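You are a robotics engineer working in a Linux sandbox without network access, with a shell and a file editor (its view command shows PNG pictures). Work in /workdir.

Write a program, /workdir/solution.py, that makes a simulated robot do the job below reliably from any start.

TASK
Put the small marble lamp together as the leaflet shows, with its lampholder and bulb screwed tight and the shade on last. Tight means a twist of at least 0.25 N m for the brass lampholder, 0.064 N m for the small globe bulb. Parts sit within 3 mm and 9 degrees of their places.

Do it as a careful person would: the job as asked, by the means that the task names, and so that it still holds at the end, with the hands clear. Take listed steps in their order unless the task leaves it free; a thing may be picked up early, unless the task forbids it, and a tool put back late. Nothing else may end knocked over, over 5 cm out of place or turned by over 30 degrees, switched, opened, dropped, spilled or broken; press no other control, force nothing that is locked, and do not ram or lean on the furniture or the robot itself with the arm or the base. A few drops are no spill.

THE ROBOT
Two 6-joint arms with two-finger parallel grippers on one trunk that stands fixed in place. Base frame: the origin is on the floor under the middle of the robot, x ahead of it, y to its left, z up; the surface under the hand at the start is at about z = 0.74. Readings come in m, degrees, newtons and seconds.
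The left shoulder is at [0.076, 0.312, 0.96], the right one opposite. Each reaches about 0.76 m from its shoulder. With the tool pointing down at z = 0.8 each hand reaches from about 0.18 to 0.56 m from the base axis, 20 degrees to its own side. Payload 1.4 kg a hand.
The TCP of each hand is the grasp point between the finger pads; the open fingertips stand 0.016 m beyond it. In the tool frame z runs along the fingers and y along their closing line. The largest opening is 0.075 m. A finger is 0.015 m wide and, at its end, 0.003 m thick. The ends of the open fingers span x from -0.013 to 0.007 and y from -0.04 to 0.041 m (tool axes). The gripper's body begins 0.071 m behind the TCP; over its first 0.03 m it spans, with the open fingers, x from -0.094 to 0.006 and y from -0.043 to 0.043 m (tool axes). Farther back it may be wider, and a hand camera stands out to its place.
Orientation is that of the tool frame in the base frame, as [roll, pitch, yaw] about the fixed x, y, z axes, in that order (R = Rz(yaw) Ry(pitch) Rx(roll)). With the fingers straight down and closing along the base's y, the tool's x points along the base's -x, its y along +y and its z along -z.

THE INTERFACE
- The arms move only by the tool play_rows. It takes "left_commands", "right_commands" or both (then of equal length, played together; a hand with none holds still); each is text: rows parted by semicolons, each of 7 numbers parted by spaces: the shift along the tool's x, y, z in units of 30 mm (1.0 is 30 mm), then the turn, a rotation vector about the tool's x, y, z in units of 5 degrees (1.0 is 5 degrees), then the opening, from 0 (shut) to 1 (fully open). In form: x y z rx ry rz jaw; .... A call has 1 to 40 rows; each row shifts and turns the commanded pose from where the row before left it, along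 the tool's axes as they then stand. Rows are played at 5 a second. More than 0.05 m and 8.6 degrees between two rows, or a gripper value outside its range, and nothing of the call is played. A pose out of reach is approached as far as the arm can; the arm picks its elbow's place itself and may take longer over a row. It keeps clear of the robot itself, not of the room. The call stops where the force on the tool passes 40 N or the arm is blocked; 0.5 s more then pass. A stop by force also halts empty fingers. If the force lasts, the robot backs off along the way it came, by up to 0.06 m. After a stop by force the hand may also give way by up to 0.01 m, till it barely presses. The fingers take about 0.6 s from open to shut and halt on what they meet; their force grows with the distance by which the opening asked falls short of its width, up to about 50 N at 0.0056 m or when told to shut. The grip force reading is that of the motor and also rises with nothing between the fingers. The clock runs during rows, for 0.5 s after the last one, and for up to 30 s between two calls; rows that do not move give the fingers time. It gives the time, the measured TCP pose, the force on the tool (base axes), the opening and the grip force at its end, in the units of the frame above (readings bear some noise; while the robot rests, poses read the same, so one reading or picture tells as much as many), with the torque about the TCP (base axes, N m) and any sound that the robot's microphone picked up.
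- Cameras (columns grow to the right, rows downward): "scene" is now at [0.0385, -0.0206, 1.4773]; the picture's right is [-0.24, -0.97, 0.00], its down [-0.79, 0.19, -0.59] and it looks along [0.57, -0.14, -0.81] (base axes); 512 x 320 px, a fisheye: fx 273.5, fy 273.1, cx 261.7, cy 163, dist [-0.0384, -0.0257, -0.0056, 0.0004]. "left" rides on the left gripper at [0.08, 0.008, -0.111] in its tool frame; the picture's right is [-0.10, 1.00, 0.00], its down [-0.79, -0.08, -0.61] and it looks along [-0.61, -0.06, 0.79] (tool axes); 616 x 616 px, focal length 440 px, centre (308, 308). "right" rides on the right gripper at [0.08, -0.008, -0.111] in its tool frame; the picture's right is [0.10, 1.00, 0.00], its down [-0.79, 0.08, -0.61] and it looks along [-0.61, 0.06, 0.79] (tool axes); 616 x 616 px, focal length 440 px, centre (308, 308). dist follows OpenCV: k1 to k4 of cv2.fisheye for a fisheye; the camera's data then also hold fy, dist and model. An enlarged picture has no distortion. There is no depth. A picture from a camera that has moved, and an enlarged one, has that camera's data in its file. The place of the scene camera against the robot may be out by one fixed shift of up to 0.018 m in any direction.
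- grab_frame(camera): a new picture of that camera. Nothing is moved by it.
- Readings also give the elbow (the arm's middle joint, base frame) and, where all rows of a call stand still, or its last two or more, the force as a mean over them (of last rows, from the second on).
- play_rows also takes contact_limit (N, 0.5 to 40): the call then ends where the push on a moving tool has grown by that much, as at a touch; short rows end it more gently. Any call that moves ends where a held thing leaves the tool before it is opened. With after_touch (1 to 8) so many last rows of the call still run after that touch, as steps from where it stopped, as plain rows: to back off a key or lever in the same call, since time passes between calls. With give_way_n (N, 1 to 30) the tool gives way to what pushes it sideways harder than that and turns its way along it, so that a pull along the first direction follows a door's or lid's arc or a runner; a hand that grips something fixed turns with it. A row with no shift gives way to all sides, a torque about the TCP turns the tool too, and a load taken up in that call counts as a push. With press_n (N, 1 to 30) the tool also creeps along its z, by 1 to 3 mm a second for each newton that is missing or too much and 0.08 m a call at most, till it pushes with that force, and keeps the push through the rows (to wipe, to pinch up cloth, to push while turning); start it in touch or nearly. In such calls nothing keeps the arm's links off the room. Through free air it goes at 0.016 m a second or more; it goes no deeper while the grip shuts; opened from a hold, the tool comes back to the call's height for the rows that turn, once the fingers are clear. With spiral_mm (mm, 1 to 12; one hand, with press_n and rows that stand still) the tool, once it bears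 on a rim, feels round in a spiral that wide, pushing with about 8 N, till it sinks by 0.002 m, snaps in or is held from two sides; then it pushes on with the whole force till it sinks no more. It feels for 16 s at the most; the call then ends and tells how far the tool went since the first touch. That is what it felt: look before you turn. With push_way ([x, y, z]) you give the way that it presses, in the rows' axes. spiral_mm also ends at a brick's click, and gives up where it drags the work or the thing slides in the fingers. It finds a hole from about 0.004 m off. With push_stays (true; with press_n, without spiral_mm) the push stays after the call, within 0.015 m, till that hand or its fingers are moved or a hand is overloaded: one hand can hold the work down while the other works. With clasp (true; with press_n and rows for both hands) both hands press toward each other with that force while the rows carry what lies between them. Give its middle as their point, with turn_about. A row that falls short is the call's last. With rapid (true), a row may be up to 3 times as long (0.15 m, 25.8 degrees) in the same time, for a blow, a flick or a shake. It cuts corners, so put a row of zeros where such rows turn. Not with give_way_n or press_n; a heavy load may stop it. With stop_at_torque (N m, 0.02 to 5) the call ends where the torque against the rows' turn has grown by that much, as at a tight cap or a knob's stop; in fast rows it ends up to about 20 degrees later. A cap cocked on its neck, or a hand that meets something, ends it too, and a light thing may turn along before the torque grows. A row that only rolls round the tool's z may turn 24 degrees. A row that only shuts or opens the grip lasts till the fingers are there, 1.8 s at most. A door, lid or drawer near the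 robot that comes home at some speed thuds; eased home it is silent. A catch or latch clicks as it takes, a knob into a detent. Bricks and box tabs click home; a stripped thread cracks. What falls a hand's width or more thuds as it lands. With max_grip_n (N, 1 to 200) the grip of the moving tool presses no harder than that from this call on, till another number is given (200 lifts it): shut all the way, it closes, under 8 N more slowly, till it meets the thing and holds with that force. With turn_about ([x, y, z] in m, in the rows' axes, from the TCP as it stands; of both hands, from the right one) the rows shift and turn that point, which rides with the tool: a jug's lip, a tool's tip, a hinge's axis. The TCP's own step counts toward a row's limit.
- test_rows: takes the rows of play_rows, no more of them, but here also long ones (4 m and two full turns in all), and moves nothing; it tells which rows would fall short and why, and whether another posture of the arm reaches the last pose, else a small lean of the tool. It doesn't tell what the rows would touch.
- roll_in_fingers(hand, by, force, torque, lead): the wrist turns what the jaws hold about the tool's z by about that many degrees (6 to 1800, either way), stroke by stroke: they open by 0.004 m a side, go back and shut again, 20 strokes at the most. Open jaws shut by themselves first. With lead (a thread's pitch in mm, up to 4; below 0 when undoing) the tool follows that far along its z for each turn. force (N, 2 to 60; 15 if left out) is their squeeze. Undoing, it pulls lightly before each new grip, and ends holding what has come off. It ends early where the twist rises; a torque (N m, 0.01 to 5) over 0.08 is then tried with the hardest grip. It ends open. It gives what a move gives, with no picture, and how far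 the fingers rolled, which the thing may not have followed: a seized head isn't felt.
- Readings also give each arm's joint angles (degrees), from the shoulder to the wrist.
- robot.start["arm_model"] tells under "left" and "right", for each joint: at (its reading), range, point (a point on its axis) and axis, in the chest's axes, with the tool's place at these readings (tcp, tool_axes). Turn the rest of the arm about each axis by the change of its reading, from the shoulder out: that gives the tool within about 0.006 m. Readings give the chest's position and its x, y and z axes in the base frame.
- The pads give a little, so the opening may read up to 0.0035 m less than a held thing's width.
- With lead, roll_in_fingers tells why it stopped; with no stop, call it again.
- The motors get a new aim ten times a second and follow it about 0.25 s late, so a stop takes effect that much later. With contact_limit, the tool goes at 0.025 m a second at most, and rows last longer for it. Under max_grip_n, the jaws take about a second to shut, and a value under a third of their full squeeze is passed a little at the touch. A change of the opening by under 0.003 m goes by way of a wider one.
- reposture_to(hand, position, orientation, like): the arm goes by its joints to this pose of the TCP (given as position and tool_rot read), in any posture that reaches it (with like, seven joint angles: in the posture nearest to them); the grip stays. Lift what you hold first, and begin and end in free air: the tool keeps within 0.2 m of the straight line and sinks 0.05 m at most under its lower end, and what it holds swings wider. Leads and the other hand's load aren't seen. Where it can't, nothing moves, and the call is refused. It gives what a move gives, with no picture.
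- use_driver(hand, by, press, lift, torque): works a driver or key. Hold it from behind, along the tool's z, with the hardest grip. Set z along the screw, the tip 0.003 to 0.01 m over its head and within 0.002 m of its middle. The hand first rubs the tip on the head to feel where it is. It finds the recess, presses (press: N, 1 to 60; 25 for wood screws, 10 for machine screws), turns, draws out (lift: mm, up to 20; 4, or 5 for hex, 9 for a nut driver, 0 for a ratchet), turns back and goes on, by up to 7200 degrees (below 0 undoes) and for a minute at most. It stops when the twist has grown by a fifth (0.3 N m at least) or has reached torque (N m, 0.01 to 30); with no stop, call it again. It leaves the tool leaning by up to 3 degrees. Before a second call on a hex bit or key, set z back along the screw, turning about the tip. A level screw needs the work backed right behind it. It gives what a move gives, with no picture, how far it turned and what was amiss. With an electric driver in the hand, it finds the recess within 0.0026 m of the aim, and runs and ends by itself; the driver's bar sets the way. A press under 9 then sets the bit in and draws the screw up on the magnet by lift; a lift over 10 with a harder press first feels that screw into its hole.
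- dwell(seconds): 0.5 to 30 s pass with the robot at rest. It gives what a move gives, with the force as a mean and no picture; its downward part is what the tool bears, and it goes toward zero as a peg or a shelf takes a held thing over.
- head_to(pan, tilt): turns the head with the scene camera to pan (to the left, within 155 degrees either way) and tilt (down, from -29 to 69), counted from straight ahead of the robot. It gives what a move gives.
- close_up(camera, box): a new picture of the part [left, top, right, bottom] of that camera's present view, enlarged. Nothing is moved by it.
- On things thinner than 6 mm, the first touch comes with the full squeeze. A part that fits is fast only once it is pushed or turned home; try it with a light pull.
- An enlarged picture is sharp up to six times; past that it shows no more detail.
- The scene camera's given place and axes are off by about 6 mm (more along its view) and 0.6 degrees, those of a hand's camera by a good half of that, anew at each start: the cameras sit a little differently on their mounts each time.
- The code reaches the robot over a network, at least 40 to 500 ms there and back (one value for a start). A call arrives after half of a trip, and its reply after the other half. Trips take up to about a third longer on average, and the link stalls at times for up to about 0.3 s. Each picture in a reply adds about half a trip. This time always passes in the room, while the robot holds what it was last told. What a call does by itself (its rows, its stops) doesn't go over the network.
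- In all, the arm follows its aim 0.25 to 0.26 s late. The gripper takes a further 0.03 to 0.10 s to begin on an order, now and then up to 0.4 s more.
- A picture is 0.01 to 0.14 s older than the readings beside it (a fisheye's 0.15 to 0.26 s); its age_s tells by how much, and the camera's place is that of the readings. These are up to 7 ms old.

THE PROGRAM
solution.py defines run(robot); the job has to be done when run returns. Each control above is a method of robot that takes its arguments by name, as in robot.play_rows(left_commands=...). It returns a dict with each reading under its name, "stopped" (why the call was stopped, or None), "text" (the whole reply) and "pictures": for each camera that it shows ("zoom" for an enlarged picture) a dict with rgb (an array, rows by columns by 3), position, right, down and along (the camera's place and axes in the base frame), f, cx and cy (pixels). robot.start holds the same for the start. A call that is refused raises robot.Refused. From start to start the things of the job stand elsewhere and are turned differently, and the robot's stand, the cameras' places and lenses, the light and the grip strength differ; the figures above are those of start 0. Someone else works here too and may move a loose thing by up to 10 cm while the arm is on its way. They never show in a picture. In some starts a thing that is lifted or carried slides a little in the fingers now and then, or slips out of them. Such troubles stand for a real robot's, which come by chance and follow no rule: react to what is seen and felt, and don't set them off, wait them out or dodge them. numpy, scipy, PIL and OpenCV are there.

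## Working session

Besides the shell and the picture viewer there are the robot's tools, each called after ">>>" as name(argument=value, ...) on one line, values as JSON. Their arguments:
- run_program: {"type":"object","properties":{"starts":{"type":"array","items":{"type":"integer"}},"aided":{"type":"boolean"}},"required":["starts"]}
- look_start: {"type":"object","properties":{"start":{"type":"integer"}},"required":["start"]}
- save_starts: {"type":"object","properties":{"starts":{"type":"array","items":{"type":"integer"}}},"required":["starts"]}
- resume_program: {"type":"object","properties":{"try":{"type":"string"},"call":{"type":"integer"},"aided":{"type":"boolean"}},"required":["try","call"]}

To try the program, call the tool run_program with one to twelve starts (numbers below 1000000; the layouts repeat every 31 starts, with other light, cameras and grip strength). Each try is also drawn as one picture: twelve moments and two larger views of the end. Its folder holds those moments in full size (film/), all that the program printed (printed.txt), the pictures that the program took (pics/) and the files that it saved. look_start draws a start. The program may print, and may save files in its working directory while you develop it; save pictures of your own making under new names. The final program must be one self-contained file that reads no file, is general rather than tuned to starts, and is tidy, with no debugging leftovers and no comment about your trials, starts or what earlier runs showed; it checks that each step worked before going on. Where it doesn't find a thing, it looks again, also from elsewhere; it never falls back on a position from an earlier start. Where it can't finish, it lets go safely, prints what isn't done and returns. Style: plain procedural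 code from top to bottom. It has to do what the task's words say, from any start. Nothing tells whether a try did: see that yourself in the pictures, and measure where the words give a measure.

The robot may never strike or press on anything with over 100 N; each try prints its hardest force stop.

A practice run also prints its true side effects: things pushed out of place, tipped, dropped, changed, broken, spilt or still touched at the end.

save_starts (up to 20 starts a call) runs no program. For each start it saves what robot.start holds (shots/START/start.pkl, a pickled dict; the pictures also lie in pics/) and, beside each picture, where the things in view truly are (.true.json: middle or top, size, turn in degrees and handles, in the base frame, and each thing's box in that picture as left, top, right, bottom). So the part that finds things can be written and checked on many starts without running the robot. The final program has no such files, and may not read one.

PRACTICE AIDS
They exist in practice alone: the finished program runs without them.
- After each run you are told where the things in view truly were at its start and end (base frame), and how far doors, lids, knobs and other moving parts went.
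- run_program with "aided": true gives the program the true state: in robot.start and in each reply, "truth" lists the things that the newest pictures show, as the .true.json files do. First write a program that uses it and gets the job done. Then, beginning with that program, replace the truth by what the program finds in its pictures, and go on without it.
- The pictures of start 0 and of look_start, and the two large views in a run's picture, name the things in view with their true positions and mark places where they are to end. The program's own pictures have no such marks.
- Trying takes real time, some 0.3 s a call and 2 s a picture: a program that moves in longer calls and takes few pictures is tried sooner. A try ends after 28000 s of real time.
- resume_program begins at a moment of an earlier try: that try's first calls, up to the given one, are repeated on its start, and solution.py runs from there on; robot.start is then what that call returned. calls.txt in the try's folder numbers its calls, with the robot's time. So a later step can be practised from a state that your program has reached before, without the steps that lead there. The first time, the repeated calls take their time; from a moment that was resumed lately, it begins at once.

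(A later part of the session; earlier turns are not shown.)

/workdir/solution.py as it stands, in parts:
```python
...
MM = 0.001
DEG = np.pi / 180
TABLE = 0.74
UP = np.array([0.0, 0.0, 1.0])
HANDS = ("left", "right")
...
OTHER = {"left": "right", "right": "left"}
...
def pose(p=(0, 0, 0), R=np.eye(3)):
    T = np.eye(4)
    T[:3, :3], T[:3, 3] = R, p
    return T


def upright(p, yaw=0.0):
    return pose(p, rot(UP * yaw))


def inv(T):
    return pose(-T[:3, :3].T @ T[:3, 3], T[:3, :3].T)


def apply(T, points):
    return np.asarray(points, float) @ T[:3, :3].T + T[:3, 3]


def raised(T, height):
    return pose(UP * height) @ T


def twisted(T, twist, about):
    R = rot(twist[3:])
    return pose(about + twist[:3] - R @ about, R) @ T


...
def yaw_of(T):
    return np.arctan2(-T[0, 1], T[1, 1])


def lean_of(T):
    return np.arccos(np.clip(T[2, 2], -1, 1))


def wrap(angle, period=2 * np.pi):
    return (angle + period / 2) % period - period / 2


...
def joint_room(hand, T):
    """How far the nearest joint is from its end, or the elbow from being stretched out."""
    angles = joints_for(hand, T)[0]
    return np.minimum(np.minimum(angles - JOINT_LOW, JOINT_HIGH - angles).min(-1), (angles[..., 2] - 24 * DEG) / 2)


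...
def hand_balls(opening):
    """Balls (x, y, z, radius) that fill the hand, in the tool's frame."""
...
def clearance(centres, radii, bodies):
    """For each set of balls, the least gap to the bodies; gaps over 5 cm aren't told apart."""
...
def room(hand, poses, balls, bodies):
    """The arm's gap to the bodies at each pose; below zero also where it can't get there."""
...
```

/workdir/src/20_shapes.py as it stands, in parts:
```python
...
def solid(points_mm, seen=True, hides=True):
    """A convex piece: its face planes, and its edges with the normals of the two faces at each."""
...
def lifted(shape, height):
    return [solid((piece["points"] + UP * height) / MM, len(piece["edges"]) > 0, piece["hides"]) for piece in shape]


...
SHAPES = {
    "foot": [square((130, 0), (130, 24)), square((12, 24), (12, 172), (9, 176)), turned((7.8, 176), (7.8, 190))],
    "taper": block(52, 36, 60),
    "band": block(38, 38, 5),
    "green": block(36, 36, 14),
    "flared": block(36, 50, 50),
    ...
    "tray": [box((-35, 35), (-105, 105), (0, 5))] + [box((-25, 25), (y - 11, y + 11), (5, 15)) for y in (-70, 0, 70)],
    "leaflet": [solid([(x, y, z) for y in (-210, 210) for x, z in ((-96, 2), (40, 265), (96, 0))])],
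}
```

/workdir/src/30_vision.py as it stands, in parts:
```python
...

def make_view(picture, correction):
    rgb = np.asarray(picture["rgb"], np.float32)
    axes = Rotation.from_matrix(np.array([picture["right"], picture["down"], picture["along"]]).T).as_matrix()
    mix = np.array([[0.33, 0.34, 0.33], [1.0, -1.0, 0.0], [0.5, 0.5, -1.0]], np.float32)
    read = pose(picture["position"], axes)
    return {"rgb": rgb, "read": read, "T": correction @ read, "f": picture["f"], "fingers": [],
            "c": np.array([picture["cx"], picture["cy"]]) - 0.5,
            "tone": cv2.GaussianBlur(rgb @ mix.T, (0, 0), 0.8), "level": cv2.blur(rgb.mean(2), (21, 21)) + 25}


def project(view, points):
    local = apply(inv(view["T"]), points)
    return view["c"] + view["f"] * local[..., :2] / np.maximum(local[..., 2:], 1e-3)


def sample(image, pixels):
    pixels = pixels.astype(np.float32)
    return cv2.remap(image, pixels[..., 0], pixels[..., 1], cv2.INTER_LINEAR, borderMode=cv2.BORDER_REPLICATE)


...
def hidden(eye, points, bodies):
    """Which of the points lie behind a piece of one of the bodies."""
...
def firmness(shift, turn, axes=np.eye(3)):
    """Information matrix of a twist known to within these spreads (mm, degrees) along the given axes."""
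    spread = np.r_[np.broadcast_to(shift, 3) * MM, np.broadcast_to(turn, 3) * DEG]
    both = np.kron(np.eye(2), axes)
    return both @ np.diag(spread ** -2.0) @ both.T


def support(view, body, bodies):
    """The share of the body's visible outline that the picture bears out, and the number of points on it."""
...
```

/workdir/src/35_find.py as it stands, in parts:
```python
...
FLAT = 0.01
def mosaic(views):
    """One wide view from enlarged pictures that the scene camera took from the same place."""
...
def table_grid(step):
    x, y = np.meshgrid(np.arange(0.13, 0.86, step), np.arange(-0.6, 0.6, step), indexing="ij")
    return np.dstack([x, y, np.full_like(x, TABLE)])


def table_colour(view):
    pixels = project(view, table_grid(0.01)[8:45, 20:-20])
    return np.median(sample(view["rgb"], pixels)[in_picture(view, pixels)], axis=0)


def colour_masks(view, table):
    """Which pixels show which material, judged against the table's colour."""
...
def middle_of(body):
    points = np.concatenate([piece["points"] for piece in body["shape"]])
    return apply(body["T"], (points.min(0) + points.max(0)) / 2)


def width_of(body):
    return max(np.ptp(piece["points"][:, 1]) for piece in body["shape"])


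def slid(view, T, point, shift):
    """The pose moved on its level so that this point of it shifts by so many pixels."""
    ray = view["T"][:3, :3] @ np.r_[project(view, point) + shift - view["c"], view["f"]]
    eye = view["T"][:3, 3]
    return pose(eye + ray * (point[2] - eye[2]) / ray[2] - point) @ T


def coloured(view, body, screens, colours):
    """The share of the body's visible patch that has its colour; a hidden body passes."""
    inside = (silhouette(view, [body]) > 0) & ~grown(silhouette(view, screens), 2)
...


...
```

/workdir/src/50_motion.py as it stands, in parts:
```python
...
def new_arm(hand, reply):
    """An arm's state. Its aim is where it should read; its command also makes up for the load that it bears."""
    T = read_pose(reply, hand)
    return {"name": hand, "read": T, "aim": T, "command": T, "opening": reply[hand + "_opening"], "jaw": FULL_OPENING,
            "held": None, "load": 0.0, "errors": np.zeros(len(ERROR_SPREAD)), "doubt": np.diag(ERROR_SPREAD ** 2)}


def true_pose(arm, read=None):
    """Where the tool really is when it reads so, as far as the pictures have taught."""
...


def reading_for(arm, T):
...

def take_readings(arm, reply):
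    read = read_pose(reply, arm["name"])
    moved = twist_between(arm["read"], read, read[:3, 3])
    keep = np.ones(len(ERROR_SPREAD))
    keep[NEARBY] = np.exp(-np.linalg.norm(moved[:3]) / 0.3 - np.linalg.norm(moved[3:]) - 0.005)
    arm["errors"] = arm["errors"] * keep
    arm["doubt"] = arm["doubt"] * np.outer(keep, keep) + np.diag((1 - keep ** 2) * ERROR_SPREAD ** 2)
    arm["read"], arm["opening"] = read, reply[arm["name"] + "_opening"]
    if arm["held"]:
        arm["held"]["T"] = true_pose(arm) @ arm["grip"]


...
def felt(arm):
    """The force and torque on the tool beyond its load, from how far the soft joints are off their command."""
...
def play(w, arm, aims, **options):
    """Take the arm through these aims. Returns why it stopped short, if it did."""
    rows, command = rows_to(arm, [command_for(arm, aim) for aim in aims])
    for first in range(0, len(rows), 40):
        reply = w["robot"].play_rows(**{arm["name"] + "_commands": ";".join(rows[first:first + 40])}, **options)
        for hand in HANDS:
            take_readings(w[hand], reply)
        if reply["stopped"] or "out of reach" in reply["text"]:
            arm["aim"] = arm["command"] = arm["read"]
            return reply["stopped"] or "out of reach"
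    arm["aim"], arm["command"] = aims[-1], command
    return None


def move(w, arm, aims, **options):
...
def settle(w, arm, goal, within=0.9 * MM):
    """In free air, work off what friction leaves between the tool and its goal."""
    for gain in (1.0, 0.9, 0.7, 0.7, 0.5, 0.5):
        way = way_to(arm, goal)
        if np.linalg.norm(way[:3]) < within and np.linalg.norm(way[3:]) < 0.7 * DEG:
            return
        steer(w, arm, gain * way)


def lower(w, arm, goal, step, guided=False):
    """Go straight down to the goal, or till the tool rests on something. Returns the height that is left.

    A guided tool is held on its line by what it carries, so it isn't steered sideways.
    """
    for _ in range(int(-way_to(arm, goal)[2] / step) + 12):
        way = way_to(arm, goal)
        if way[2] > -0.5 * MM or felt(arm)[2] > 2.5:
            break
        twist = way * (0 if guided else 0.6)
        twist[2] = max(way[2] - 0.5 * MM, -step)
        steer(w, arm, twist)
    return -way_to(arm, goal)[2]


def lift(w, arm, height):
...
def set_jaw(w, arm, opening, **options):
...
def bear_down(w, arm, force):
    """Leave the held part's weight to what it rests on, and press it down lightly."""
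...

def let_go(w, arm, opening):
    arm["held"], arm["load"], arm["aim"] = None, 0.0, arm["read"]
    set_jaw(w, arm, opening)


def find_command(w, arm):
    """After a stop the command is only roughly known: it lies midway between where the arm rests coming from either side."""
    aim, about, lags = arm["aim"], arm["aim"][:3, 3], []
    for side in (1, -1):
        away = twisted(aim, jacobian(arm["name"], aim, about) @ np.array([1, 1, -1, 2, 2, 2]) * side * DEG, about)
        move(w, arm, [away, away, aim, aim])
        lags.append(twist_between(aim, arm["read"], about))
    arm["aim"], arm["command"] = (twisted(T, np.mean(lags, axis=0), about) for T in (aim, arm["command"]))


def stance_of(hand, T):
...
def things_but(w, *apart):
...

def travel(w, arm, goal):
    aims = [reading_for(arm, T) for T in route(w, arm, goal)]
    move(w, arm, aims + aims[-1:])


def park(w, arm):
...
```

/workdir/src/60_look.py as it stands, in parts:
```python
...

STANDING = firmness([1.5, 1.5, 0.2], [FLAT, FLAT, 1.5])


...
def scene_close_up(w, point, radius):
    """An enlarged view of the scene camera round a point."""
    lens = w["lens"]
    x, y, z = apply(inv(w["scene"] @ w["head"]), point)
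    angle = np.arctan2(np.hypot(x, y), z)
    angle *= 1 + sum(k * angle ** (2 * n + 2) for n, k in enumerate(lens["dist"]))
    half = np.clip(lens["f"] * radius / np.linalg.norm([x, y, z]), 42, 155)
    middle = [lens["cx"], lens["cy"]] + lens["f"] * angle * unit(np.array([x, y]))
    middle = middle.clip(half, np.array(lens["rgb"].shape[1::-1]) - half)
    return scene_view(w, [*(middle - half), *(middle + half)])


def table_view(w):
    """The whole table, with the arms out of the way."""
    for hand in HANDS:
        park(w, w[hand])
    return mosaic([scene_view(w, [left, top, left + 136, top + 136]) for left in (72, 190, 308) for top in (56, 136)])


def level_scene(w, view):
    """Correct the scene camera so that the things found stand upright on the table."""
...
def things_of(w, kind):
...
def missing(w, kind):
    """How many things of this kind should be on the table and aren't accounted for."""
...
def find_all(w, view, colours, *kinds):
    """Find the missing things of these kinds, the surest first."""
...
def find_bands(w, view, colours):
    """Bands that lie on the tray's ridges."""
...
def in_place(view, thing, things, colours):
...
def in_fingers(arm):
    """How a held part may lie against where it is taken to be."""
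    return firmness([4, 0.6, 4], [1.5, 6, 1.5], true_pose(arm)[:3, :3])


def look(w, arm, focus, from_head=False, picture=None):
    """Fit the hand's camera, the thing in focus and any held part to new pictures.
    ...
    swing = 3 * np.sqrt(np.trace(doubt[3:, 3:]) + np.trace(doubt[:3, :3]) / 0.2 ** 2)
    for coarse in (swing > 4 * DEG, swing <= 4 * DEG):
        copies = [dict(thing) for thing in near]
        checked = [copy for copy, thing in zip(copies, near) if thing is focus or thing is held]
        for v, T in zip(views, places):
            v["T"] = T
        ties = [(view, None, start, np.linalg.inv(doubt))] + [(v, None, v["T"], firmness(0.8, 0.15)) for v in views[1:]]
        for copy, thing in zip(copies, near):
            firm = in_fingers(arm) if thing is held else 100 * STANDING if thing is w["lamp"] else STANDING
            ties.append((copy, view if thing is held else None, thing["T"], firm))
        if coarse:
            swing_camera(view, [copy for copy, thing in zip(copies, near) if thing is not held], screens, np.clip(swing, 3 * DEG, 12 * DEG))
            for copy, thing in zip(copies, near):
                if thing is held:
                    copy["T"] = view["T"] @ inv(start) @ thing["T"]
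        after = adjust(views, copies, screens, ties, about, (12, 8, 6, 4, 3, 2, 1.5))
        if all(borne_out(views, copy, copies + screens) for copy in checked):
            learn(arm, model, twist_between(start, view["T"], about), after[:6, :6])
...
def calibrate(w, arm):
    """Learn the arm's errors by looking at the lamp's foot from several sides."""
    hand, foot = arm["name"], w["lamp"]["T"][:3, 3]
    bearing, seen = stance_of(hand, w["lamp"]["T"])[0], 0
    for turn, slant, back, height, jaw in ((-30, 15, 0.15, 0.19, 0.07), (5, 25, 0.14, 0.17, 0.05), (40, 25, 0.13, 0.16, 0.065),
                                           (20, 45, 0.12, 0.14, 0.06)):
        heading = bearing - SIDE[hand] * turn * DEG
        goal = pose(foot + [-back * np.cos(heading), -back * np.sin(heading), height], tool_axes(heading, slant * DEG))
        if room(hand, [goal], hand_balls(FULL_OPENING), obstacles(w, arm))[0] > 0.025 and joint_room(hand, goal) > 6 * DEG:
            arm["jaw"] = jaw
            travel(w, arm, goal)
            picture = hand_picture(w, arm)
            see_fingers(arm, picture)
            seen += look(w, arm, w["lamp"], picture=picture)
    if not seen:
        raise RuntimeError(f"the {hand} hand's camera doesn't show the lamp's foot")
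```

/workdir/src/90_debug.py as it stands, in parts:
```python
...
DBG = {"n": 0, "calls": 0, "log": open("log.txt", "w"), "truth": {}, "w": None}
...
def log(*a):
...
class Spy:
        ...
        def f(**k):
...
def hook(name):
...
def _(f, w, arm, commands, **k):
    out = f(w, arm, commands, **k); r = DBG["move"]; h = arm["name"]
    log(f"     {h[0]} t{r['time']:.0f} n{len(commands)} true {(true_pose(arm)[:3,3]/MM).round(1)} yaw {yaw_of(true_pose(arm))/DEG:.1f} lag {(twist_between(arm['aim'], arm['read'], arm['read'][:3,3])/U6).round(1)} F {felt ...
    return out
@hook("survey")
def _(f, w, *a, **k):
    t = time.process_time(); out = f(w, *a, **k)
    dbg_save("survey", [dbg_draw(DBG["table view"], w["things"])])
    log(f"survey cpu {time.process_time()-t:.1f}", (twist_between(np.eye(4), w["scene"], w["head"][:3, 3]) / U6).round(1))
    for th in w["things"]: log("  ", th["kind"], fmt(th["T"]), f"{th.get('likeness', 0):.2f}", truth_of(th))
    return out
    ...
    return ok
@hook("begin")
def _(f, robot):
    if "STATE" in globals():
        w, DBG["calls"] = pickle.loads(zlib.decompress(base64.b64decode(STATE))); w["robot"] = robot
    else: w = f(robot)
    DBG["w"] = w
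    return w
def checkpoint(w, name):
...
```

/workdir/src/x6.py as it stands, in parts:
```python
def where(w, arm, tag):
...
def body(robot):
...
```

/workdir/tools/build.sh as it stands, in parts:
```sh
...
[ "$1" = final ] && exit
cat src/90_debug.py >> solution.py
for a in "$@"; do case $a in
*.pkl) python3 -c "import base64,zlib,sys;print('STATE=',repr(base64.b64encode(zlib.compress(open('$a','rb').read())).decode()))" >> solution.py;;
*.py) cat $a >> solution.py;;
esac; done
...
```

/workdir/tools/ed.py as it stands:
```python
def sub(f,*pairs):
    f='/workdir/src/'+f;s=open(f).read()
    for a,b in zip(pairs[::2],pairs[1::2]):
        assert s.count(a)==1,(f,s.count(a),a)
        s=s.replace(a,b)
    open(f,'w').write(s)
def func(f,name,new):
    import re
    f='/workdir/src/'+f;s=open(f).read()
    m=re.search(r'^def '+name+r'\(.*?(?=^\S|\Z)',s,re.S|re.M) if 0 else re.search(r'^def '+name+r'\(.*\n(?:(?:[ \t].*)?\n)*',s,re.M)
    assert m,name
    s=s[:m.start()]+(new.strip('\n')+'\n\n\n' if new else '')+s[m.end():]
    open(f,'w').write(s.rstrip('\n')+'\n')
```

```bash
cd /workdir && cat > src/70_plan.py <<'EOF'


# ---------------------------------------------------------------- choosing grasps

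SLANTS = np.arange(0, 76, 5) * DEG
NOTCH = 15 * DEG


def like_turns(kind):
    """The turns about its axis that leave the part the same."""
    return np.arange(0, 360, PARTS[kind]["alike"]) * DEG


def grasps_for(kind):
    """Tool poses in the part's frame, by like turn and by way of gripping."""
    pad, spot = (np.array(PARTS[kind][key]) * MM for key in ("pad", "spot"))
    ways = [pose(spot * [1, side, 1] - R @ pad, R) for side in ((1, -1) if spot[1] else (1,))
            for R in (tool_axes(0, slant) for slant in SLANTS)]
    if kind == "shade":
        ways = [upright([0, 0, 0], k * NOTCH) @ way for k in range(8) for way in ways]
    return spun(ways, like_turns(kind))


def spun(poses, turns):
    return np.array([upright([0, 0, 0], turn) for turn in turns])[:, None] @ poses


def open_width(kind):
    return PARTS[kind]["width"] * MM + 0.022


def hover_height(kind):
    """How far above its grasp the hand stops to look."""
    return (PARTS[kind]["height"] - PARTS[kind]["spot"][2] + 30) * MM


def strain(arm, kind, tools, heights, bodies):
    """How awkward it is for the arm to go through these heights above each tool pose; infinite if it can't."""
    hand, balls = arm["name"], np.unique(np.r_[hand_balls(open_width(kind)), hand_balls(PARTS[kind]["width"] * MM)], axis=0)
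    poses = (np.array([pose(UP * height) for height in heights])[:, None, None] @ tools).reshape(-1, 4, 4)
    joints, bulky = joint_room(hand, poses), balls[:, 3] > 0.009
    cost, able = np.full(len(poses), np.inf), joints > 3 * DEG
    if able.any():
        gap, fingers = (room(hand, poses[able], some, bodies) for some in (balls[bulky], balls[~bulky]))
        cost[able] = np.where((gap > 4 * MM) & (fingers > 1 * MM),
                              3 * (1 - gap / 0.025).clip(0) ** 2 + 6 * (1 - joints[able] / (15 * DEG)).clip(0) ** 2, np.inf)
    return cost.reshape(len(heights), *tools.shape[:2]).max(0)


def picking_cost(w, arm, part, tools):
    bodies = things_but(w, part, w["lamp"] if on_lamp(w, part) else None)
    return strain(arm, part["kind"], tools, np.linspace(0, hover_height(part["kind"]), 3), bodies)


def drop_of(step, grasps):
    """How far above its seat the part must be let go, for the rod not to meet the palm."""
    tip = ((ROD_TOP - SEAT[step]) * UP - grasps[..., :3, 3]) * grasps[..., :3, 2]
    return ((tip.sum(-1) + 0.056) / grasps[..., 2, 2]).clip(0)


def placing_cost(w, arm, part, grasps):
    kind, step = part["kind"], w["done"]
    seat, bodies = raised(w["lamp"]["T"], SEAT[step]), things_but(w, part, w["lamp"])
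    tools = seat @ grasps
    cost = strain(arm, kind, tools, np.linspace(0, ENTRY[step] - SEAT[step] + 0.025, 4), bodies)
    if kind in THREADS:
        cost += strain(arm, kind, seat @ upright([0, 0, 0], -2 * NOTCH) @ grasps, [0], bodies)
    drop, slant = drop_of(step, grasps) / MM, np.arccos(-tools[..., 2, 2].clip(-1, 1)) / DEG
    hidden_from_head = tools[..., 1, 1] ** 2
    return np.where(drop > 15, np.inf, cost + drop / 8 + ((slant - 40) / 35) ** 2 + 1.5 * hidden_from_head)


def best_grasp(w, part, T):
    """The cheapest way to take the part from this pose: cost, arm and grasp.

    A grasp with which the part can't go on the lamp costs more, as it must be put down and taken anew.
    """
    grasps, choices = grasps_for(part["kind"]), []
    for arm in (w[hand] for hand in HANDS):
        onward = np.minimum(placing_cost(w, arm, part, grasps).min(0), RELAY_COST + 8 * (grasps[0, :, 2, 2] + 0.85) ** 2)
        tools = T @ grasps
        cost = picking_cost(w, arm, part, tools) + onward
        for hand, tool in w["tried"]:
            cost += 1.5 * (hand == arm["name"]) * (np.abs(tools - tool).max((2, 3)) < 0.2)
        choices.append((cost.min(), arm, grasps[np.unravel_index(cost.argmin(), cost.shape)]))
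    return min(choices, key=lambda entry: entry[0])


def best_yaw(w, arm):
    """How to turn the held part on the lamp; None if the arm can't put it there as it is held."""
    turns = like_turns(arm["held"]["kind"])
    cost = placing_cost(w, arm, arm["held"], spun([inv(arm["grip"])], turns))[:, 0]
    return turns[cost.argmin()] if cost.min() < RELAY_COST else None


def best_spot(w, arm):
    """A free place on the table for the held part, from which it is easy to take on."""
    part = arm["held"]
    places = table_grid(0.04)[3:11, 7:-6].reshape(-1, 3)
    gaps = clearance(places[:, None] + UP * [[0.01], [0.06]], np.full(2, 0.75 * width_of(part)), things_but(w, part))
    spots = np.array([[upright(place, yaw) for yaw in np.arange(24) * NOTCH] for place in places])
    cost = picking_cost(w, arm, part, spots @ inv(arm["grip"])) + np.where(gaps > 0.015, 2 - 40 * gaps, np.inf)[:, None]
    able = np.random.default_rng(0).permutation(np.argwhere(cost < cost.min() + 1.5))[:30]
    if not len(able):
        raise RuntimeError(f"there is no free place for the {part['kind']}")
    return min(((cost[i, j] + best_grasp(w, part, spots[i, j])[0] + abs(places[i, 1]), spots[i, j]) for i, j in able),
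               key=lambda entry: entry[0])[1]


def best_stroke(w, arm, yaw):
    """The first and the last yaw of a clockwise stroke that takes in the held part's present one."""
    part, yaws = arm["held"], yaw + np.arange(6, -7, -1) * NOTCH
    tools = raised(w["lamp"]["T"], SEAT[w["done"]]) @ spun([inv(arm["grip"])], yaws)
    cost = strain(arm, part["kind"], tools, [0, 0.01], things_but(w, part, w["lamp"]))[:, 0].clip(0, 9)
    _, first, last = min((cost[a:b + 1].max() + 0.6 * (a - b) - 0.01 * a, yaws[a], yaws[b])
                         for a in range(7) for b in range(max(a + 2, 6), a + 7))
    return first, last
EOF
cat > src/15_parts.py <<'EOF'

# ---------------------------------------------------------------- the lamp

ORDER = ["taper", "band", "green", "band", "green", "band", "flared", "holder", "bulb", "shade"]
EXTRAS = ["leaflet", "foot", "tray", "ring"]

# Heights over the table at which each part's underside ends up, and at which it first meets the lamp.
ROD_TOP = 0.191
SEAT = np.array([24, 84, 89, 103, 108, 122, 127, 177, 199, 199]) * MM
ENTRY = [ROD_TOP] * 8 + [0.215, 0.263]

# Sizes in millimetres, forces in newtons, angles in degrees. A grasp lays a point of the tool (pad) on a
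# point of the part (spot). Pivot is how far a picture may turn the part between the fingers.
TIP = (6, 0, 16)
PARTS = {kind: dict(zip(("height", "width", "alike", "weight", "force", "pivot", "pad", "spot"), row)) for kind, row in {
    "taper": (60, 40, 90, 2.8, 50, 3.0, TIP, (0, 0, 46)),
    "band": (5, 38, 90, 0.5, 30, 0.5, TIP, (-2, 0, -3.5)),
    "green": (14, 36, 90, 0.4, 30, 2.0, TIP, (0, 0, 3)),
    "flared": (50, 50, 90, 2.2, 50, 3.0, TIP, (2, 0, 36)),
    "holder": (38, 42, 15, 1.5, 35, 3.0, TIP, (1, 0, 24.5)),
    "bulb": (64, 40, 15, 0.2, 20, 0.3, (-1, 0, 5), (0, 0, 44)),
    "shade": (90, 3, 120, 0.6, 25, 3.0, TIP, (12, 74, 68)),
}.items()}

# Length and pitch of the threads, and the twist (N m, beyond that of running free) at which they are left.
THREADS = {"holder": {"length": 5.5 * MM, "pitch": 1.25 * MM, "tight": 0.31},
           "bulb": {"length": 8.7 * MM, "pitch": 2.8 * MM, "tight": 0.14}}
RELAY_COST = 12

EOF
cat > src/80_job.py <<'EOF'


# ---------------------------------------------------------------- handling the parts

def holds(arm, kind):
    return abs(arm["opening"] / MM + 1.5 - PARTS[kind]["width"]) < 5 and arm["opening"] > 0.4 * MM


def check_hold(arm, kind):
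    if not holds(arm, kind):
        raise RuntimeError(f"the {kind} isn't between the fingers")


def check_look(w, arm, focus, **options):
    if not look(w, arm, focus, **options):
        raise RuntimeError(f"the {focus['kind']}{' or the held part' if arm['held'] else ''} isn't where it should be")


def close_on(w, arm, part):
    set_jaw(w, arm, 0, max_grip_n=PARTS[part["kind"]]["force"])
    check_hold(arm, part["kind"])
    arm["held"] = part


def grip_pose(part, grasp):
    """The tool's pose for a grasp, with the fingertips kept off the table."""
    T = part["T"] @ grasp
    return raised(T, max(0, TABLE + 0.5 * MM - apply(T, np.array(TIP) * MM)[2]))


def take(w):
    """Grip the next part, and lift it unless it is on the lamp already. Returns the arm."""
    kind = ORDER[w["done"]]
    parts = [part for part in things_of(w, kind) if on_lamp(w, part)] or things_of(w, kind)
    if not parts:
        raise RuntimeError(f"the {kind} isn't in sight")
    cost, arm, grasp, part = min(((*best_grasp(w, part, part["T"]), part) for part in parts), key=lambda entry: entry[0])
    if np.isinf(cost):
        raise RuntimeError(f"no hand can take the {kind}")
    w["tried"].append((arm["name"], part["T"] @ grasp))
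    park(w, w[OTHER[arm["name"]]])
    arm["jaw"] = open_width(kind)
    travel(w, arm, raised(grip_pose(part, grasp), hover_height(kind)))
    check_look(w, arm, part)
    settle(w, arm, raised(grip_pose(part, grasp), hover_height(kind) - 0.015), 2 * MM)
    if lower(w, arm, raised(grip_pose(part, grasp), 3 * MM), 0.012, force=6) > 4 * MM:
        raise RuntimeError(f"the hand can't get down to the {kind}")
    check_look(w, arm, part)
    settle(w, arm, grip_pose(part, grasp))
    close_on(w, arm, part)
    arm["grip"], arm["load"], arm["aim"] = inv(true_pose(arm)) @ part["T"], PARTS[kind]["weight"], arm["read"]
    if not on_lamp(w, part):
        lift(w, arm, 0.04)
        check_hold(arm, kind)
    return arm


def put_down(w, arm):
    part, spot = arm["held"], best_spot(w, arm)
    travel(w, arm, raised(spot @ inv(arm["grip"]), 0.03))
    look(w, arm, part, from_head=True)
    settle(w, arm, raised(spot @ inv(arm["grip"]), 0.015), 2 * MM)
    lower(w, arm, raised(spot @ inv(arm["grip"]), -0.01), 0.004, guided=True, force=3.5)
    bear_down(w, arm, 0.3)
    let_go(w, arm, open_width(part["kind"]))
    part["T"] = upright([*part["T"][:2, 3], TABLE], yaw_of(part["T"]))
    lift(w, arm, hover_height(part["kind"]))


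def tool_for(w, arm, yaw, height):
    """Where the tool must be for the held part to stand on the lamp's axis."""
    return w["lamp"]["T"] @ upright(UP * height, yaw) @ inv(arm["grip"])


def line_up(w, arm, yaw):
    """Hold the part over the lamp, looking and correcting till a new look changes nothing."""
    entry = ENTRY[w["done"]]
    travel(w, arm, tool_for(w, arm, yaw, entry + 0.022))
    for count in range(4):
        check_hold(arm, arm["held"]["kind"])
        before = arm["held"]["T"][:3, 3]
        check_look(w, arm, w["lamp"], from_head=True)
        change = np.linalg.norm(arm["held"]["T"][:3, 3] - before)
        settle(w, arm, tool_for(w, arm, yaw, entry + 0.007), 1.3 * MM)
        if count and change < 1.5 * MM:
            return


def rub_round(w, arm, yaw, radius):
    """Keep the held part pressed on what it has caught on, and take it once round the lamp's axis with a wiggle."""
    middle = reading_for(arm, tool_for(w, arm, yaw, height_of(arm["held"])))
    middle[2, 3], about = arm["aim"][2, 3], arm["held"]["T"][:3, 3]
    angles = np.arange(13) * np.pi / 6
    move(w, arm, [twisted(middle, radius * np.array([np.cos(a), np.sin(a), 0, 0, 0, 12 * np.sin(2 * a)]), about)
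                  for a in angles] + [middle])


def slide_on(w, arm, yaw):
    """Lower the held part onto the lamp, as far as it goes without turning."""
    step, kind = w["done"], arm["held"]["kind"]
    rest = SEAT[step] + (THREADS[kind]["length"] if kind in THREADS else drop_of(step, inv(arm["grip"])))
    for height, stride, guided in ((ENTRY[step] - 0.008, 0.004, False), (ENTRY[step] - 0.03, 0.007, True),
                                   (rest + 0.006, 0.016, True), (0, 0.004, True)):
        goal, radii = tool_for(w, arm, yaw, max(height, rest - 1 * MM)), list(np.arange(2.5, 9, 0.7) * MM)
        while lower(w, arm, goal, stride, guided) > 4 * MM:
            if not radii:
                raise RuntimeError(f"the {kind} doesn't go down")
            rub_round(w, arm, yaw, radii.pop(0))


def grip_anew(w, arm, yaw, first, height):
    """Open the fingers, swing them back round the part to the start of a stroke, and close them."""
    part = arm["held"]
    let_go(w, arm, open_width(part["kind"]) - 0.004)
    move(w, arm, [reading_for(arm, tool_for(w, arm, turn, height)) for turn in [*np.linspace(yaw, first, 13), first]])
    settle(w, arm, tool_for(w, arm, first, height), 2.5 * MM)
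    close_on(w, arm, part)


def screw_in(w, arm, yaw):
    """Turn the held part clockwise, notch by notch and stroke by stroke, till the twist says that it is tight."""
    part, seat = arm["held"], SEAT[w["done"]]
    thread, height = THREADS[part["kind"]], min(height_of(part), seat + THREADS[part["kind"]]["length"])
    first, last = best_stroke(w, arm, yaw)
    twists = [0.05] * 5
    while min(twists[-2:]) < min(np.median(twists), 0.2) + thread["tight"]:
        if height < seat - 1.5 * thread["pitch"]:
            raise RuntimeError(f"the {part['kind']} doesn't get tight")
        if yaw < last + 2 * DEG:
            grip_anew(w, arm, yaw, first, max(height, seat))
            yaw = first
        angle = min(yaw - last, NOTCH if twists[-1] < np.median(twists) + 0.09 else 3 * DEG)
        yaw, height, arm["load"] = yaw - angle, height - thread["pitch"] * angle / (2 * np.pi), -1.0
        move(w, arm, [reading_for(arm, tool_for(w, arm, yaw, max(height, seat)))])
        twists.append(arm["twist"])


def leave(w, arm, yaw):
    """Let go of the part on the lamp, see where it sits, and take the hand away."""
    part = arm["held"]
    if part["kind"] not in THREADS:
        bear_down(w, arm, 0.5)
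    let_go(w, arm, open_width(part["kind"]))
    part["T"] = w["lamp"]["T"] @ upright(UP * SEAT[w["done"]], yaw)
    rise_clear(w, arm)
    check_look(w, arm, part, from_head=True)


def rise_clear(w, arm):
    """Go straight up, till the hand and its load are above what stands near."""
    now = true_pose(arm)[:3, 3]
    tops = [top_of(thing) for thing in things_but(w, arm["held"]) if np.linalg.norm(thing["T"][:2, 3] - now[:2]) < 0.11]
    lowest = min(now[2] - 0.02, arm["held"]["T"][2, 3] if arm["held"] else np.inf)
    if lowest < max(tops + [TABLE + 0.02]) + 0.01:
        lift(w, arm, max(tops + [TABLE + 0.02]) + 0.015 - lowest)


def seated_part(w):
    """The part of the present step, if it has been seen in its place on the lamp."""
    for part in things_of(w, ORDER[w["done"]]):
        if on_lamp(w, part) and abs(height_of(part) - SEAT[w["done"]]) < 2.5 * MM and lean_of(part["T"]) < 5 * DEG:
            return part
    return None


def fit_part(w):
    """Bring the next part from wherever it is to its place on the lamp."""
    kind, arm = ORDER[w["done"]], next((w[hand] for hand in HANDS if w[hand]["held"]), None)
    if arm or kind in THREADS or not seated_part(w):
        arm = arm or take(w)
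        for _ in range(2):
            if best_yaw(w, arm) is None and not on_lamp(w, arm["held"]):
                put_down(w, arm)
                arm = take(w)
        if on_lamp(w, arm["held"]):
            yaw = yaw_of(inv(w["lamp"]["T"]) @ arm["held"]["T"])
            yaw -= wrap(yaw, PARTS[kind]["alike"] * DEG)
        else:
            yaw = best_yaw(w, arm)
            if yaw is None:
                raise RuntimeError(f"no hand can bring the {kind} to the lamp")
            line_up(w, arm, yaw)
        slide_on(w, arm, yaw)
        if kind in THREADS:
            screw_in(w, arm, yaw)
        leave(w, arm, yaw)
    part = seated_part(w)
    if not part:
        raise RuntimeError(f"the {kind} doesn't sit right")
    w["things"] = things_but(w, part)
    w["lamp"]["shape"] = w["lamp"]["shape"] + lifted(part["shape"], SEAT[w["done"]])
    w["done"], w["tried"] = w["done"] + 1, []


# ---------------------------------------------------------------- the job

def back_off(w):
    """After a trouble: open the fingers unless they carry a part clear of the lamp, and take the arms away."""
    for arm in (w[hand] for hand in HANDS):
        part = arm["held"]
        if part and (on_lamp(w, part) or not holds(arm, part["kind"])):
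            w["things"] = things_but(w, part)
            let_go(w, arm, open_width(part["kind"]))
        elif not part and arm["jaw"] == 0:
            let_go(w, arm, arm["opening"] + 0.022)
        rise_clear(w, arm)
    for hand in HANDS:
        park(w, w[hand])


def new_world(robot):
    w = {"robot": robot, "things": [], "scene": np.eye(4), "lamp": {"shape": SHAPES["foot"]}, "done": 0, "tried": []}
    for hand in HANDS:
        w[hand] = new_arm(hand, robot.start)
    robot.head_to(pan=0, tilt=60)
    return w


def assemble(w):
    """Go on with the lamp from wherever things stand."""
    back_off(w)
    survey(w)
    for hand in HANDS[::-1]:
        if not w[hand]["calibrated"]:
            park(w, w[OTHER[hand]])
            calibrate(w, w[hand])
    while w["done"] < len(ORDER):
        fit_part(w)


def run(robot):
    w = new_world(robot)
    troubles = []
    while w["done"] < len(ORDER) and troubles.count(w["done"]) < 6:
        try:
            assemble(w)
        except (RuntimeError, robot.Refused) as trouble:
            print(f"Step {w['done'] + 1}: {trouble}.")
            troubles.append(w["done"])
    back_off(w)
    print("The lamp is put together." if w["done"] == len(ORDER) else f"Not fitted: {', '.join(ORDER[w['done']:])}.")
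EOF
cd tools && cat > e1.py <<'EOF'
from ed import *
sub('20_shapes.py','''    return [solid((piece["points"] + UP * height) / MM, len(piece["edges"]) > 0, piece["hides"]) for piece in shape]''',
'''    return [solid((piece["points"] + UP * height) / MM, len(piece["edges"]) > 0, piece["hides"]) for piece in shape]''')
sub('35_find.py','''def slid(''','''def top_of(body):
    return max(apply(body["T"], piece["points"])[:, 2].max() for piece in body["shape"])


def height_of(body):
    return body["T"][2, 3] - TABLE


def slid(''')
sub('50_motion.py','''"held": None, "load": 0.0, "errors"''','''"held": None, "load": 0.0, "twist": 0.0, "stopped": False, "calibrated": False,
            "errors"''',
'''arm["read"], arm["opening"] = read, reply[arm["name"] + "_opening"]''','''arm["read"], arm["opening"], arm["twist"] = read, reply[arm["name"] + "_opening"], reply[arm["name"] + "_torque"][2]''',
'''            arm["aim"] = arm["command"] = arm["read"]
''','''            arm["aim"], arm["command"], arm["stopped"] = arm["read"], arm["read"], True
''','''def lower(w, arm, goal, step, guided=False):''','''def lower(w, arm, goal, step, guided=False, force=2.5):''','felt(arm)[2] > 2.5','felt(arm)[2] > force',
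'''np.linalg.norm(way[3:]) < 0.7 * DEG''','''np.linalg.norm(way[3:]) < within / 0.075''',
'''for T in (aim, arm["command"]))
''','''for T in (aim, arm["command"]))
    arm["stopped"] = False
''','''        travel(w, arm, goal)''','''        travel(w, arm, goal)
    if arm["stopped"]:
        find_command(w, arm)''')
func('50_motion.py','let_go','''
def let_go(w, arm, opening):
    """Stop pushing but keep any twist, so that nothing is turned back, and open the fingers."""
    arm["held"], arm["load"], arm["aim"] = None, 0.0, pose(arm["read"][:3, 3], arm["aim"][:3, :3])
    set_jaw(w, arm, opening)
''')
sub('60_look.py','''STANDING = firmness([1.5, 1.5, 0.2], [FLAT, FLAT, 1.5])''','''STANDING = firmness([1.5, 1.5, 0.2], [FLAT, FLAT, 1.5])
THREADED = firmness([0.5, 0.5, 3], [0.2, 0.2, 1.5])''',
'''    for hand in HANDS:
        park(w, w[hand])
    return mosaic(''','''    w["lens"] = w["robot"].grab_frame(camera="scene")["pictures"]["scene"]
    return mosaic(''','''"""The whole table, with the arms out of the way."""''','''"""A sharp view of the whole table."""''',
'''inv(w["scene"] @ w["head"])''','''inv(w["scene"] @ camera_pose(lens))''',
'''    return firmness([4, 0.6, 4], [1.5, 6, 1.5], true_pose(arm)[:3, :3])''','''    pivot = PARTS[arm["held"]["kind"]]["pivot"]
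    return firmness([3, 0.6, 3], [min(pivot, 1), pivot, min(pivot, 1)], true_pose(arm)[:3, :3])''',
'''            firm = in_fingers(arm) if thing is held else 100 * STANDING if thing is w["lamp"] else STANDING
''','''            firm = (in_fingers(arm) if thing is held else 100 * STANDING if thing is w["lamp"] else
                    THREADED if on_lamp(w, thing) else STANDING)
''','''doesn't show the lamp's foot")''','''doesn't show the lamp's foot")
    arm["calibrated"] = True''',
'''            seen += look(w, arm, w["lamp"], picture=picture)
''','''            if not look(w, arm, w["lamp"], picture=picture):
                break
            seen += 1
''')
sub('30_vision.py','''def make_view(picture, correction):''','''def camera_pose(picture):
    axes = np.array([picture["right"], picture["down"], picture["along"]]).T
    return pose(picture["position"], Rotation.from_matrix(axes).as_matrix())


def make_view(picture, correction):''','''    axes = Rotation.from_matrix(np.array([picture["right"], picture["down"], picture["along"]]).T).as_matrix()
''','','''pose(picture["position"], axes)
''','''camera_pose(picture)
''')
func('60_look.py','survey','''
def on_lamp(w, part):
    off = np.linalg.norm(part["T"][:2, 3] - w["lamp"]["T"][:2, 3])
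    return off < 0.012 and 0.01 < height_of(part) < ENTRY[w["done"]] - 0.004


def find_on_lamp(w, view, colours):
    """The part of the present step, if it has been left at some height on the lamp."""
    step, kind = w["done"], ORDER[w["done"]]
    tries = [{"kind": kind, "shape": SHAPES[kind], "T": raised(w["lamp"]["T"], height)}
             for height in np.arange(SEAT[step], ENTRY[step] - 0.004, MM)]
    part = max(tries, key=lambda thing: support(view, thing, w["things"])[0] * coloured(view, thing, [], colours))
    if support(view, part, w["things"])[0] > 0.55 and coloured(view, part, [], colours) > 0.6:
        w["things"].append(part)


def turn_by_marks(w, thing, marks_mm, turns, table):
    """Give the thing the one of these turns that lays its brass marks on brass."""
    view = scene_close_up(w, middle_of(thing), 0.1)
    brass, scores = colour_masks(view, table)["brass"].astype(np.float32), []
    for turn in turns:
        points = apply(thing["T"] @ upright([0, 0, 0], turn), np.array(marks_mm) * MM)
        seen = ~hidden(view["T"][:3, 3], points, w["things"])
        scores.append((sample(brass, project(view, points)[None])[0] - 0.2) @ seen)
    thing["T"] = thing["T"] @ upright([0, 0, 0], turns[np.argmax(scores)])


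def survey(w):
    """Keep the things that still show where they were, and find the others."""
    view, first = table_view(w), not any(w[hand]["calibrated"] for hand in HANDS)
    table = table_colour(view)
    colours = colour_masks(view, table)
    held = [w[hand]["held"] for hand in HANDS if w[hand]["held"]]
    w["things"] = held + [thing for thing in things_but(w, *held) if in_place(view, thing, w["things"], colours)]
    for kind in ("leaflet", "foot"):
        find_all(w, view, colours, kind)
    if missing(w, "foot"):
        raise RuntimeError("the lamp's foot isn't in sight")
    w["lamp"] = things_of(w, "foot")[0]
    if w["tried"] and missing(w, ORDER[w["done"]]):
        find_on_lamp(w, view, colours)
    for kind in ("shade", "tray"):
        find_all(w, view, colours, kind)
    if first:
        level_scene(w, view)
    find_bands(w, view, colours)
    for kinds in (["holder", "ring", "band"], ["taper", "flared", "bulb"], ["green"]):
        find_all(w, view, colours, *kinds)
    if first:
        level_scene(w, view)
    turn_by_marks(w, w["lamp"], DOT, np.arange(4) * 90 * DEG, table)
    for shade in things_of(w, "shade"):
        if not any(shade is part for part in held):
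            turn_by_marks(w, shade, SPOKES, np.arange(120) * DEG, table)
''')
sub('20_shapes.py','''(96, 0))])],
}''','''(96, 0))])],
}
DOT = [(-45, 0, 24.5)]
SPOKES = [(r * np.cos(a), r * np.sin(a), 2) for a in np.arange(3) * 120 * DEG for r in range(32, 71, 2)]''')
sub('90_debug.py','''w["head"][:3, 3]''','''camera_pose(w["lens"])[:3, 3]''','''@hook("begin")''','''@hook("fit_part")
def _(f, w):
    checkpoint(w, w["done"]); log("==== step", w["done"], ORDER[w["done"]])
    return f(w)
@hook("assemble")
def _(f, w):
    try:
        if DBG.pop("resumed", 0):
            while w["done"] < len(ORDER): fit_part(w)
        else: f(w)
    except RuntimeError as e:
        log("TROUBLE", e, [fr.name for fr in traceback.extract_tb(e.__traceback__) if fr.name not in ("_", "<lambda>")]); checkpoint(w, "trouble"); raise
@hook("screw_in")
def _(f, w, arm, yaw):
    DBG["twists"] = []
    try: return f(w, arm, yaw)
    finally: log("screwed", len(DBG["twists"]), "median", np.median(DBG["twists"] or [0]), "last", DBG["twists"][-8:])
@hook("new_world")''','''w["robot"] = robot
''','''w["robot"] = robot; DBG["resumed"] = "trouble" not in STATE_NAME
        w.setdefault("tried", [])
        for h in HANDS: w[h].setdefault("stopped", False); w[h].setdefault("calibrated", True)
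''','''r = DBG["move"]; h = arm["name"]
''','''r = DBG["move"]; h = arm["name"]
    if arm["held"]: DBG.setdefault("twists", []).append(arm["twist"])
''')
s=open('/workdir/tools/build.sh').read().replace(""">> solution.py;;
*.py)""",""">> solution.py; echo "STATE_NAME='$a'" >> solution.py;;
*.py)"""); open('/workdir/tools/build.sh','w').write(s)
EOF
python3 e1.py; cd ..; tools/build.sh; python3 -m pyflakes solution.py 2>&1 | head
```

```text
python3.13: No module named pyflakes
```

>>> run_program(starts=[9,4], aided=true)

```text
start 9: the program ran to its end; ended at 1047 s after 835 calls; force stops 0; side effects: none; picture: runs/030_start9/film.png
truly, at the start (base frame, m): tall marble taper middle [0.345, 0.124, 0.77], turned -117.0 degrees; brass band middle [0.54, 0.315, 0.757], turned -90.0 degrees; brass band middle [0.54, 0.245, 0.757], turned -90.0 degrees; brass band middle [0.54, 0.175, 0.757], turned -90.0 degrees; green marble block middle [0.455, 0.266, 0.747], turned -163.0 degrees; green marble block middle [0.395, 0.402, 0.747], turned -165.0 degrees; flared marble block middle [0.342, 0.034, 0.765], turned 6.0 degrees; small linen lampshade middle [0.588, -0.354, 0.785], turned -151.0 degrees; brass lampholder middle [0.319, -0.074, 0.759], turned -84.0 degrees; small globe bulb middle [0.343, -0.29, 0.772], turned -163.0 degrees; marble lamp foot middle [0.455, -0.03, 0.835], turned -90.0 degrees
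truly, at the end (base frame, m): tall marble taper middle [0.455, -0.03, 0.794], turned -90.0 degrees; brass band middle [0.455, -0.031, 0.826], turned 180.0 degrees; brass band middle [0.455, -0.03, 0.845], turned 180.0 degrees; green marble block middle [0.456, -0.03, 0.836], turned 90.0 degrees; small linen lampshade middle [0.457, -0.031, 0.978], turned -78.0 degrees; brass lampholder middle [0.455, -0.03, 0.936], turned -59.0 degrees; small globe bulb middle [0.455, -0.03, 0.971], turned -103.0 degrees
Step 4: the band isn't where it should be.
Step 10: the shade doesn't sit right.
Step 10: the shade doesn't sit right.
Step 10: the shade doesn't sit right.
Step 10: the shade doesn't sit right.
Step 10: the shade doesn't sit right.
Step 10: the shade doesn't sit right.
Not fitted: shade.

start 4: the program ran to its end; ended at 1050 s after 854 calls; force stops 0; side effects: none; picture: runs/030_start4/film.png
truly, at the start (base frame, m): tall marble taper middle [0.346, 0.06, 0.77], turned 69.0 degrees; brass band middle [0.44, 0.265, 0.757], turned -90.0 degrees; brass band middle [0.44, 0.195, 0.757], turned -90.0 degrees; brass band middle [0.44, 0.125, 0.757], turned -90.0 degrees; green marble block middle [0.328, 0.244, 0.747], turned -40.0 degrees; green marble block middle [0.303, 0.17, 0.747], turned -29.0 degrees; flared marble block middle [0.281, -0.31, 0.765], turned -69.0 degrees; small linen lampshade middle [0.434, -0.281, 0.785], turned -32.0 degrees; brass lampholder middle [0.263, -0.217, 0.759], turned 64.0 degrees; small globe bulb middle [0.53, -0.455, 0.772], turned -118.0 degrees; marble lamp foot middle [0.355, -0.08, 0.835], turned -90.0 degrees; leaflet middle [0.67, 0.019, 0.873], turned -87.0 degrees
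truly, at the end (base frame, m): tall marble taper middle [0.355, -0.08, 0.794], turned -1.0 degrees; flared marble block middle [0.355, -0.08, 0.892], turned 89.0 degrees; small linen lampshade middle [0.355, -0.078, 0.978], turned 43.0 degrees; brass lampholder middle [0.355, -0.08, 0.936], turned 58.0 degrees; small globe bulb middle [0.355, -0.08, 0.971], turned -28.0 degrees; model shelf middle [0.305, 0.905, 0.757], turned 0.0 degrees
Step 8: the holder isn't between the fingers.
Step 10: the shade doesn't sit right.
Step 10: the shade doesn't sit right.
Step 10: the shade doesn't sit right.
Step 10: the shade doesn't sit right.
Step 10: the shade doesn't sit right.
Step 10: the shade doesn't sit right.
Not fitted: shade.
```

```bash
cd /workdir; ls; ls src tools runs | head -100; wc -l src/*.py
```

```text
pics
runs
shots
solution.py
src
start0
tools
v
runs:
002_start0
003_start12
004_start0
005_start0
006_start0
007_start10
007_start4
007_start7
008_start10
009_start10
010_start0
010_start1
010_start2
010_start3
010_start4
010_start5
010_start6
010_start7
011_start10
011_start11
011_start12
011_start13
011_start14
011_start15
011_start8
011_start9
012_start15
012_start4
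013_start4
014_start13
014_start4
014_start9
015_start9
016_start9
017_start9
018_start9
019_start9
020_start9
021_start9
022_start9
023_start9
024_start9
025_start9
026_start9
027_start9
028_start9
029_start9
030_start4
030_start9

src:
10_base.py
15_parts.py
20_shapes.py
30_vision.py
35_find.py
40_arm.py
50_motion.py
60_look.py
70_plan.py
80_job.py
90_debug.py
x0.py
x1.py
x2.py
x3.py
x4.py
x5.py
x6.py

tools:
build.sh
calib.py
calib2.py
e1.py
ed.py
fing.py
fing2.py
kin0.py
lg.sh
mont.py
off.py
selfc.py
shapefit.py
surv.py
t1.py
t2.py
t3.py
t4.py
t5.py
t6.py
t7.py
ws.py
ws2.py
   82 src/10_base.py
   29 src/15_parts.py
   75 src/20_shapes.py
  199 src/30_vision.py
  145 src/35_find.py
  141 src/40_arm.py
  252 src/50_motion.py
  243 src/60_look.py
  117 src/70_plan.py
  241 src/80_job.py
  123 src/90_debug.py
   53 src/x0.py
  169 src/x1.py
   32 src/x2.py
   30 src/x3.py
   24 src/x4.py
   30 src/x5.py
   22 src/x6.py
 2007 total
```

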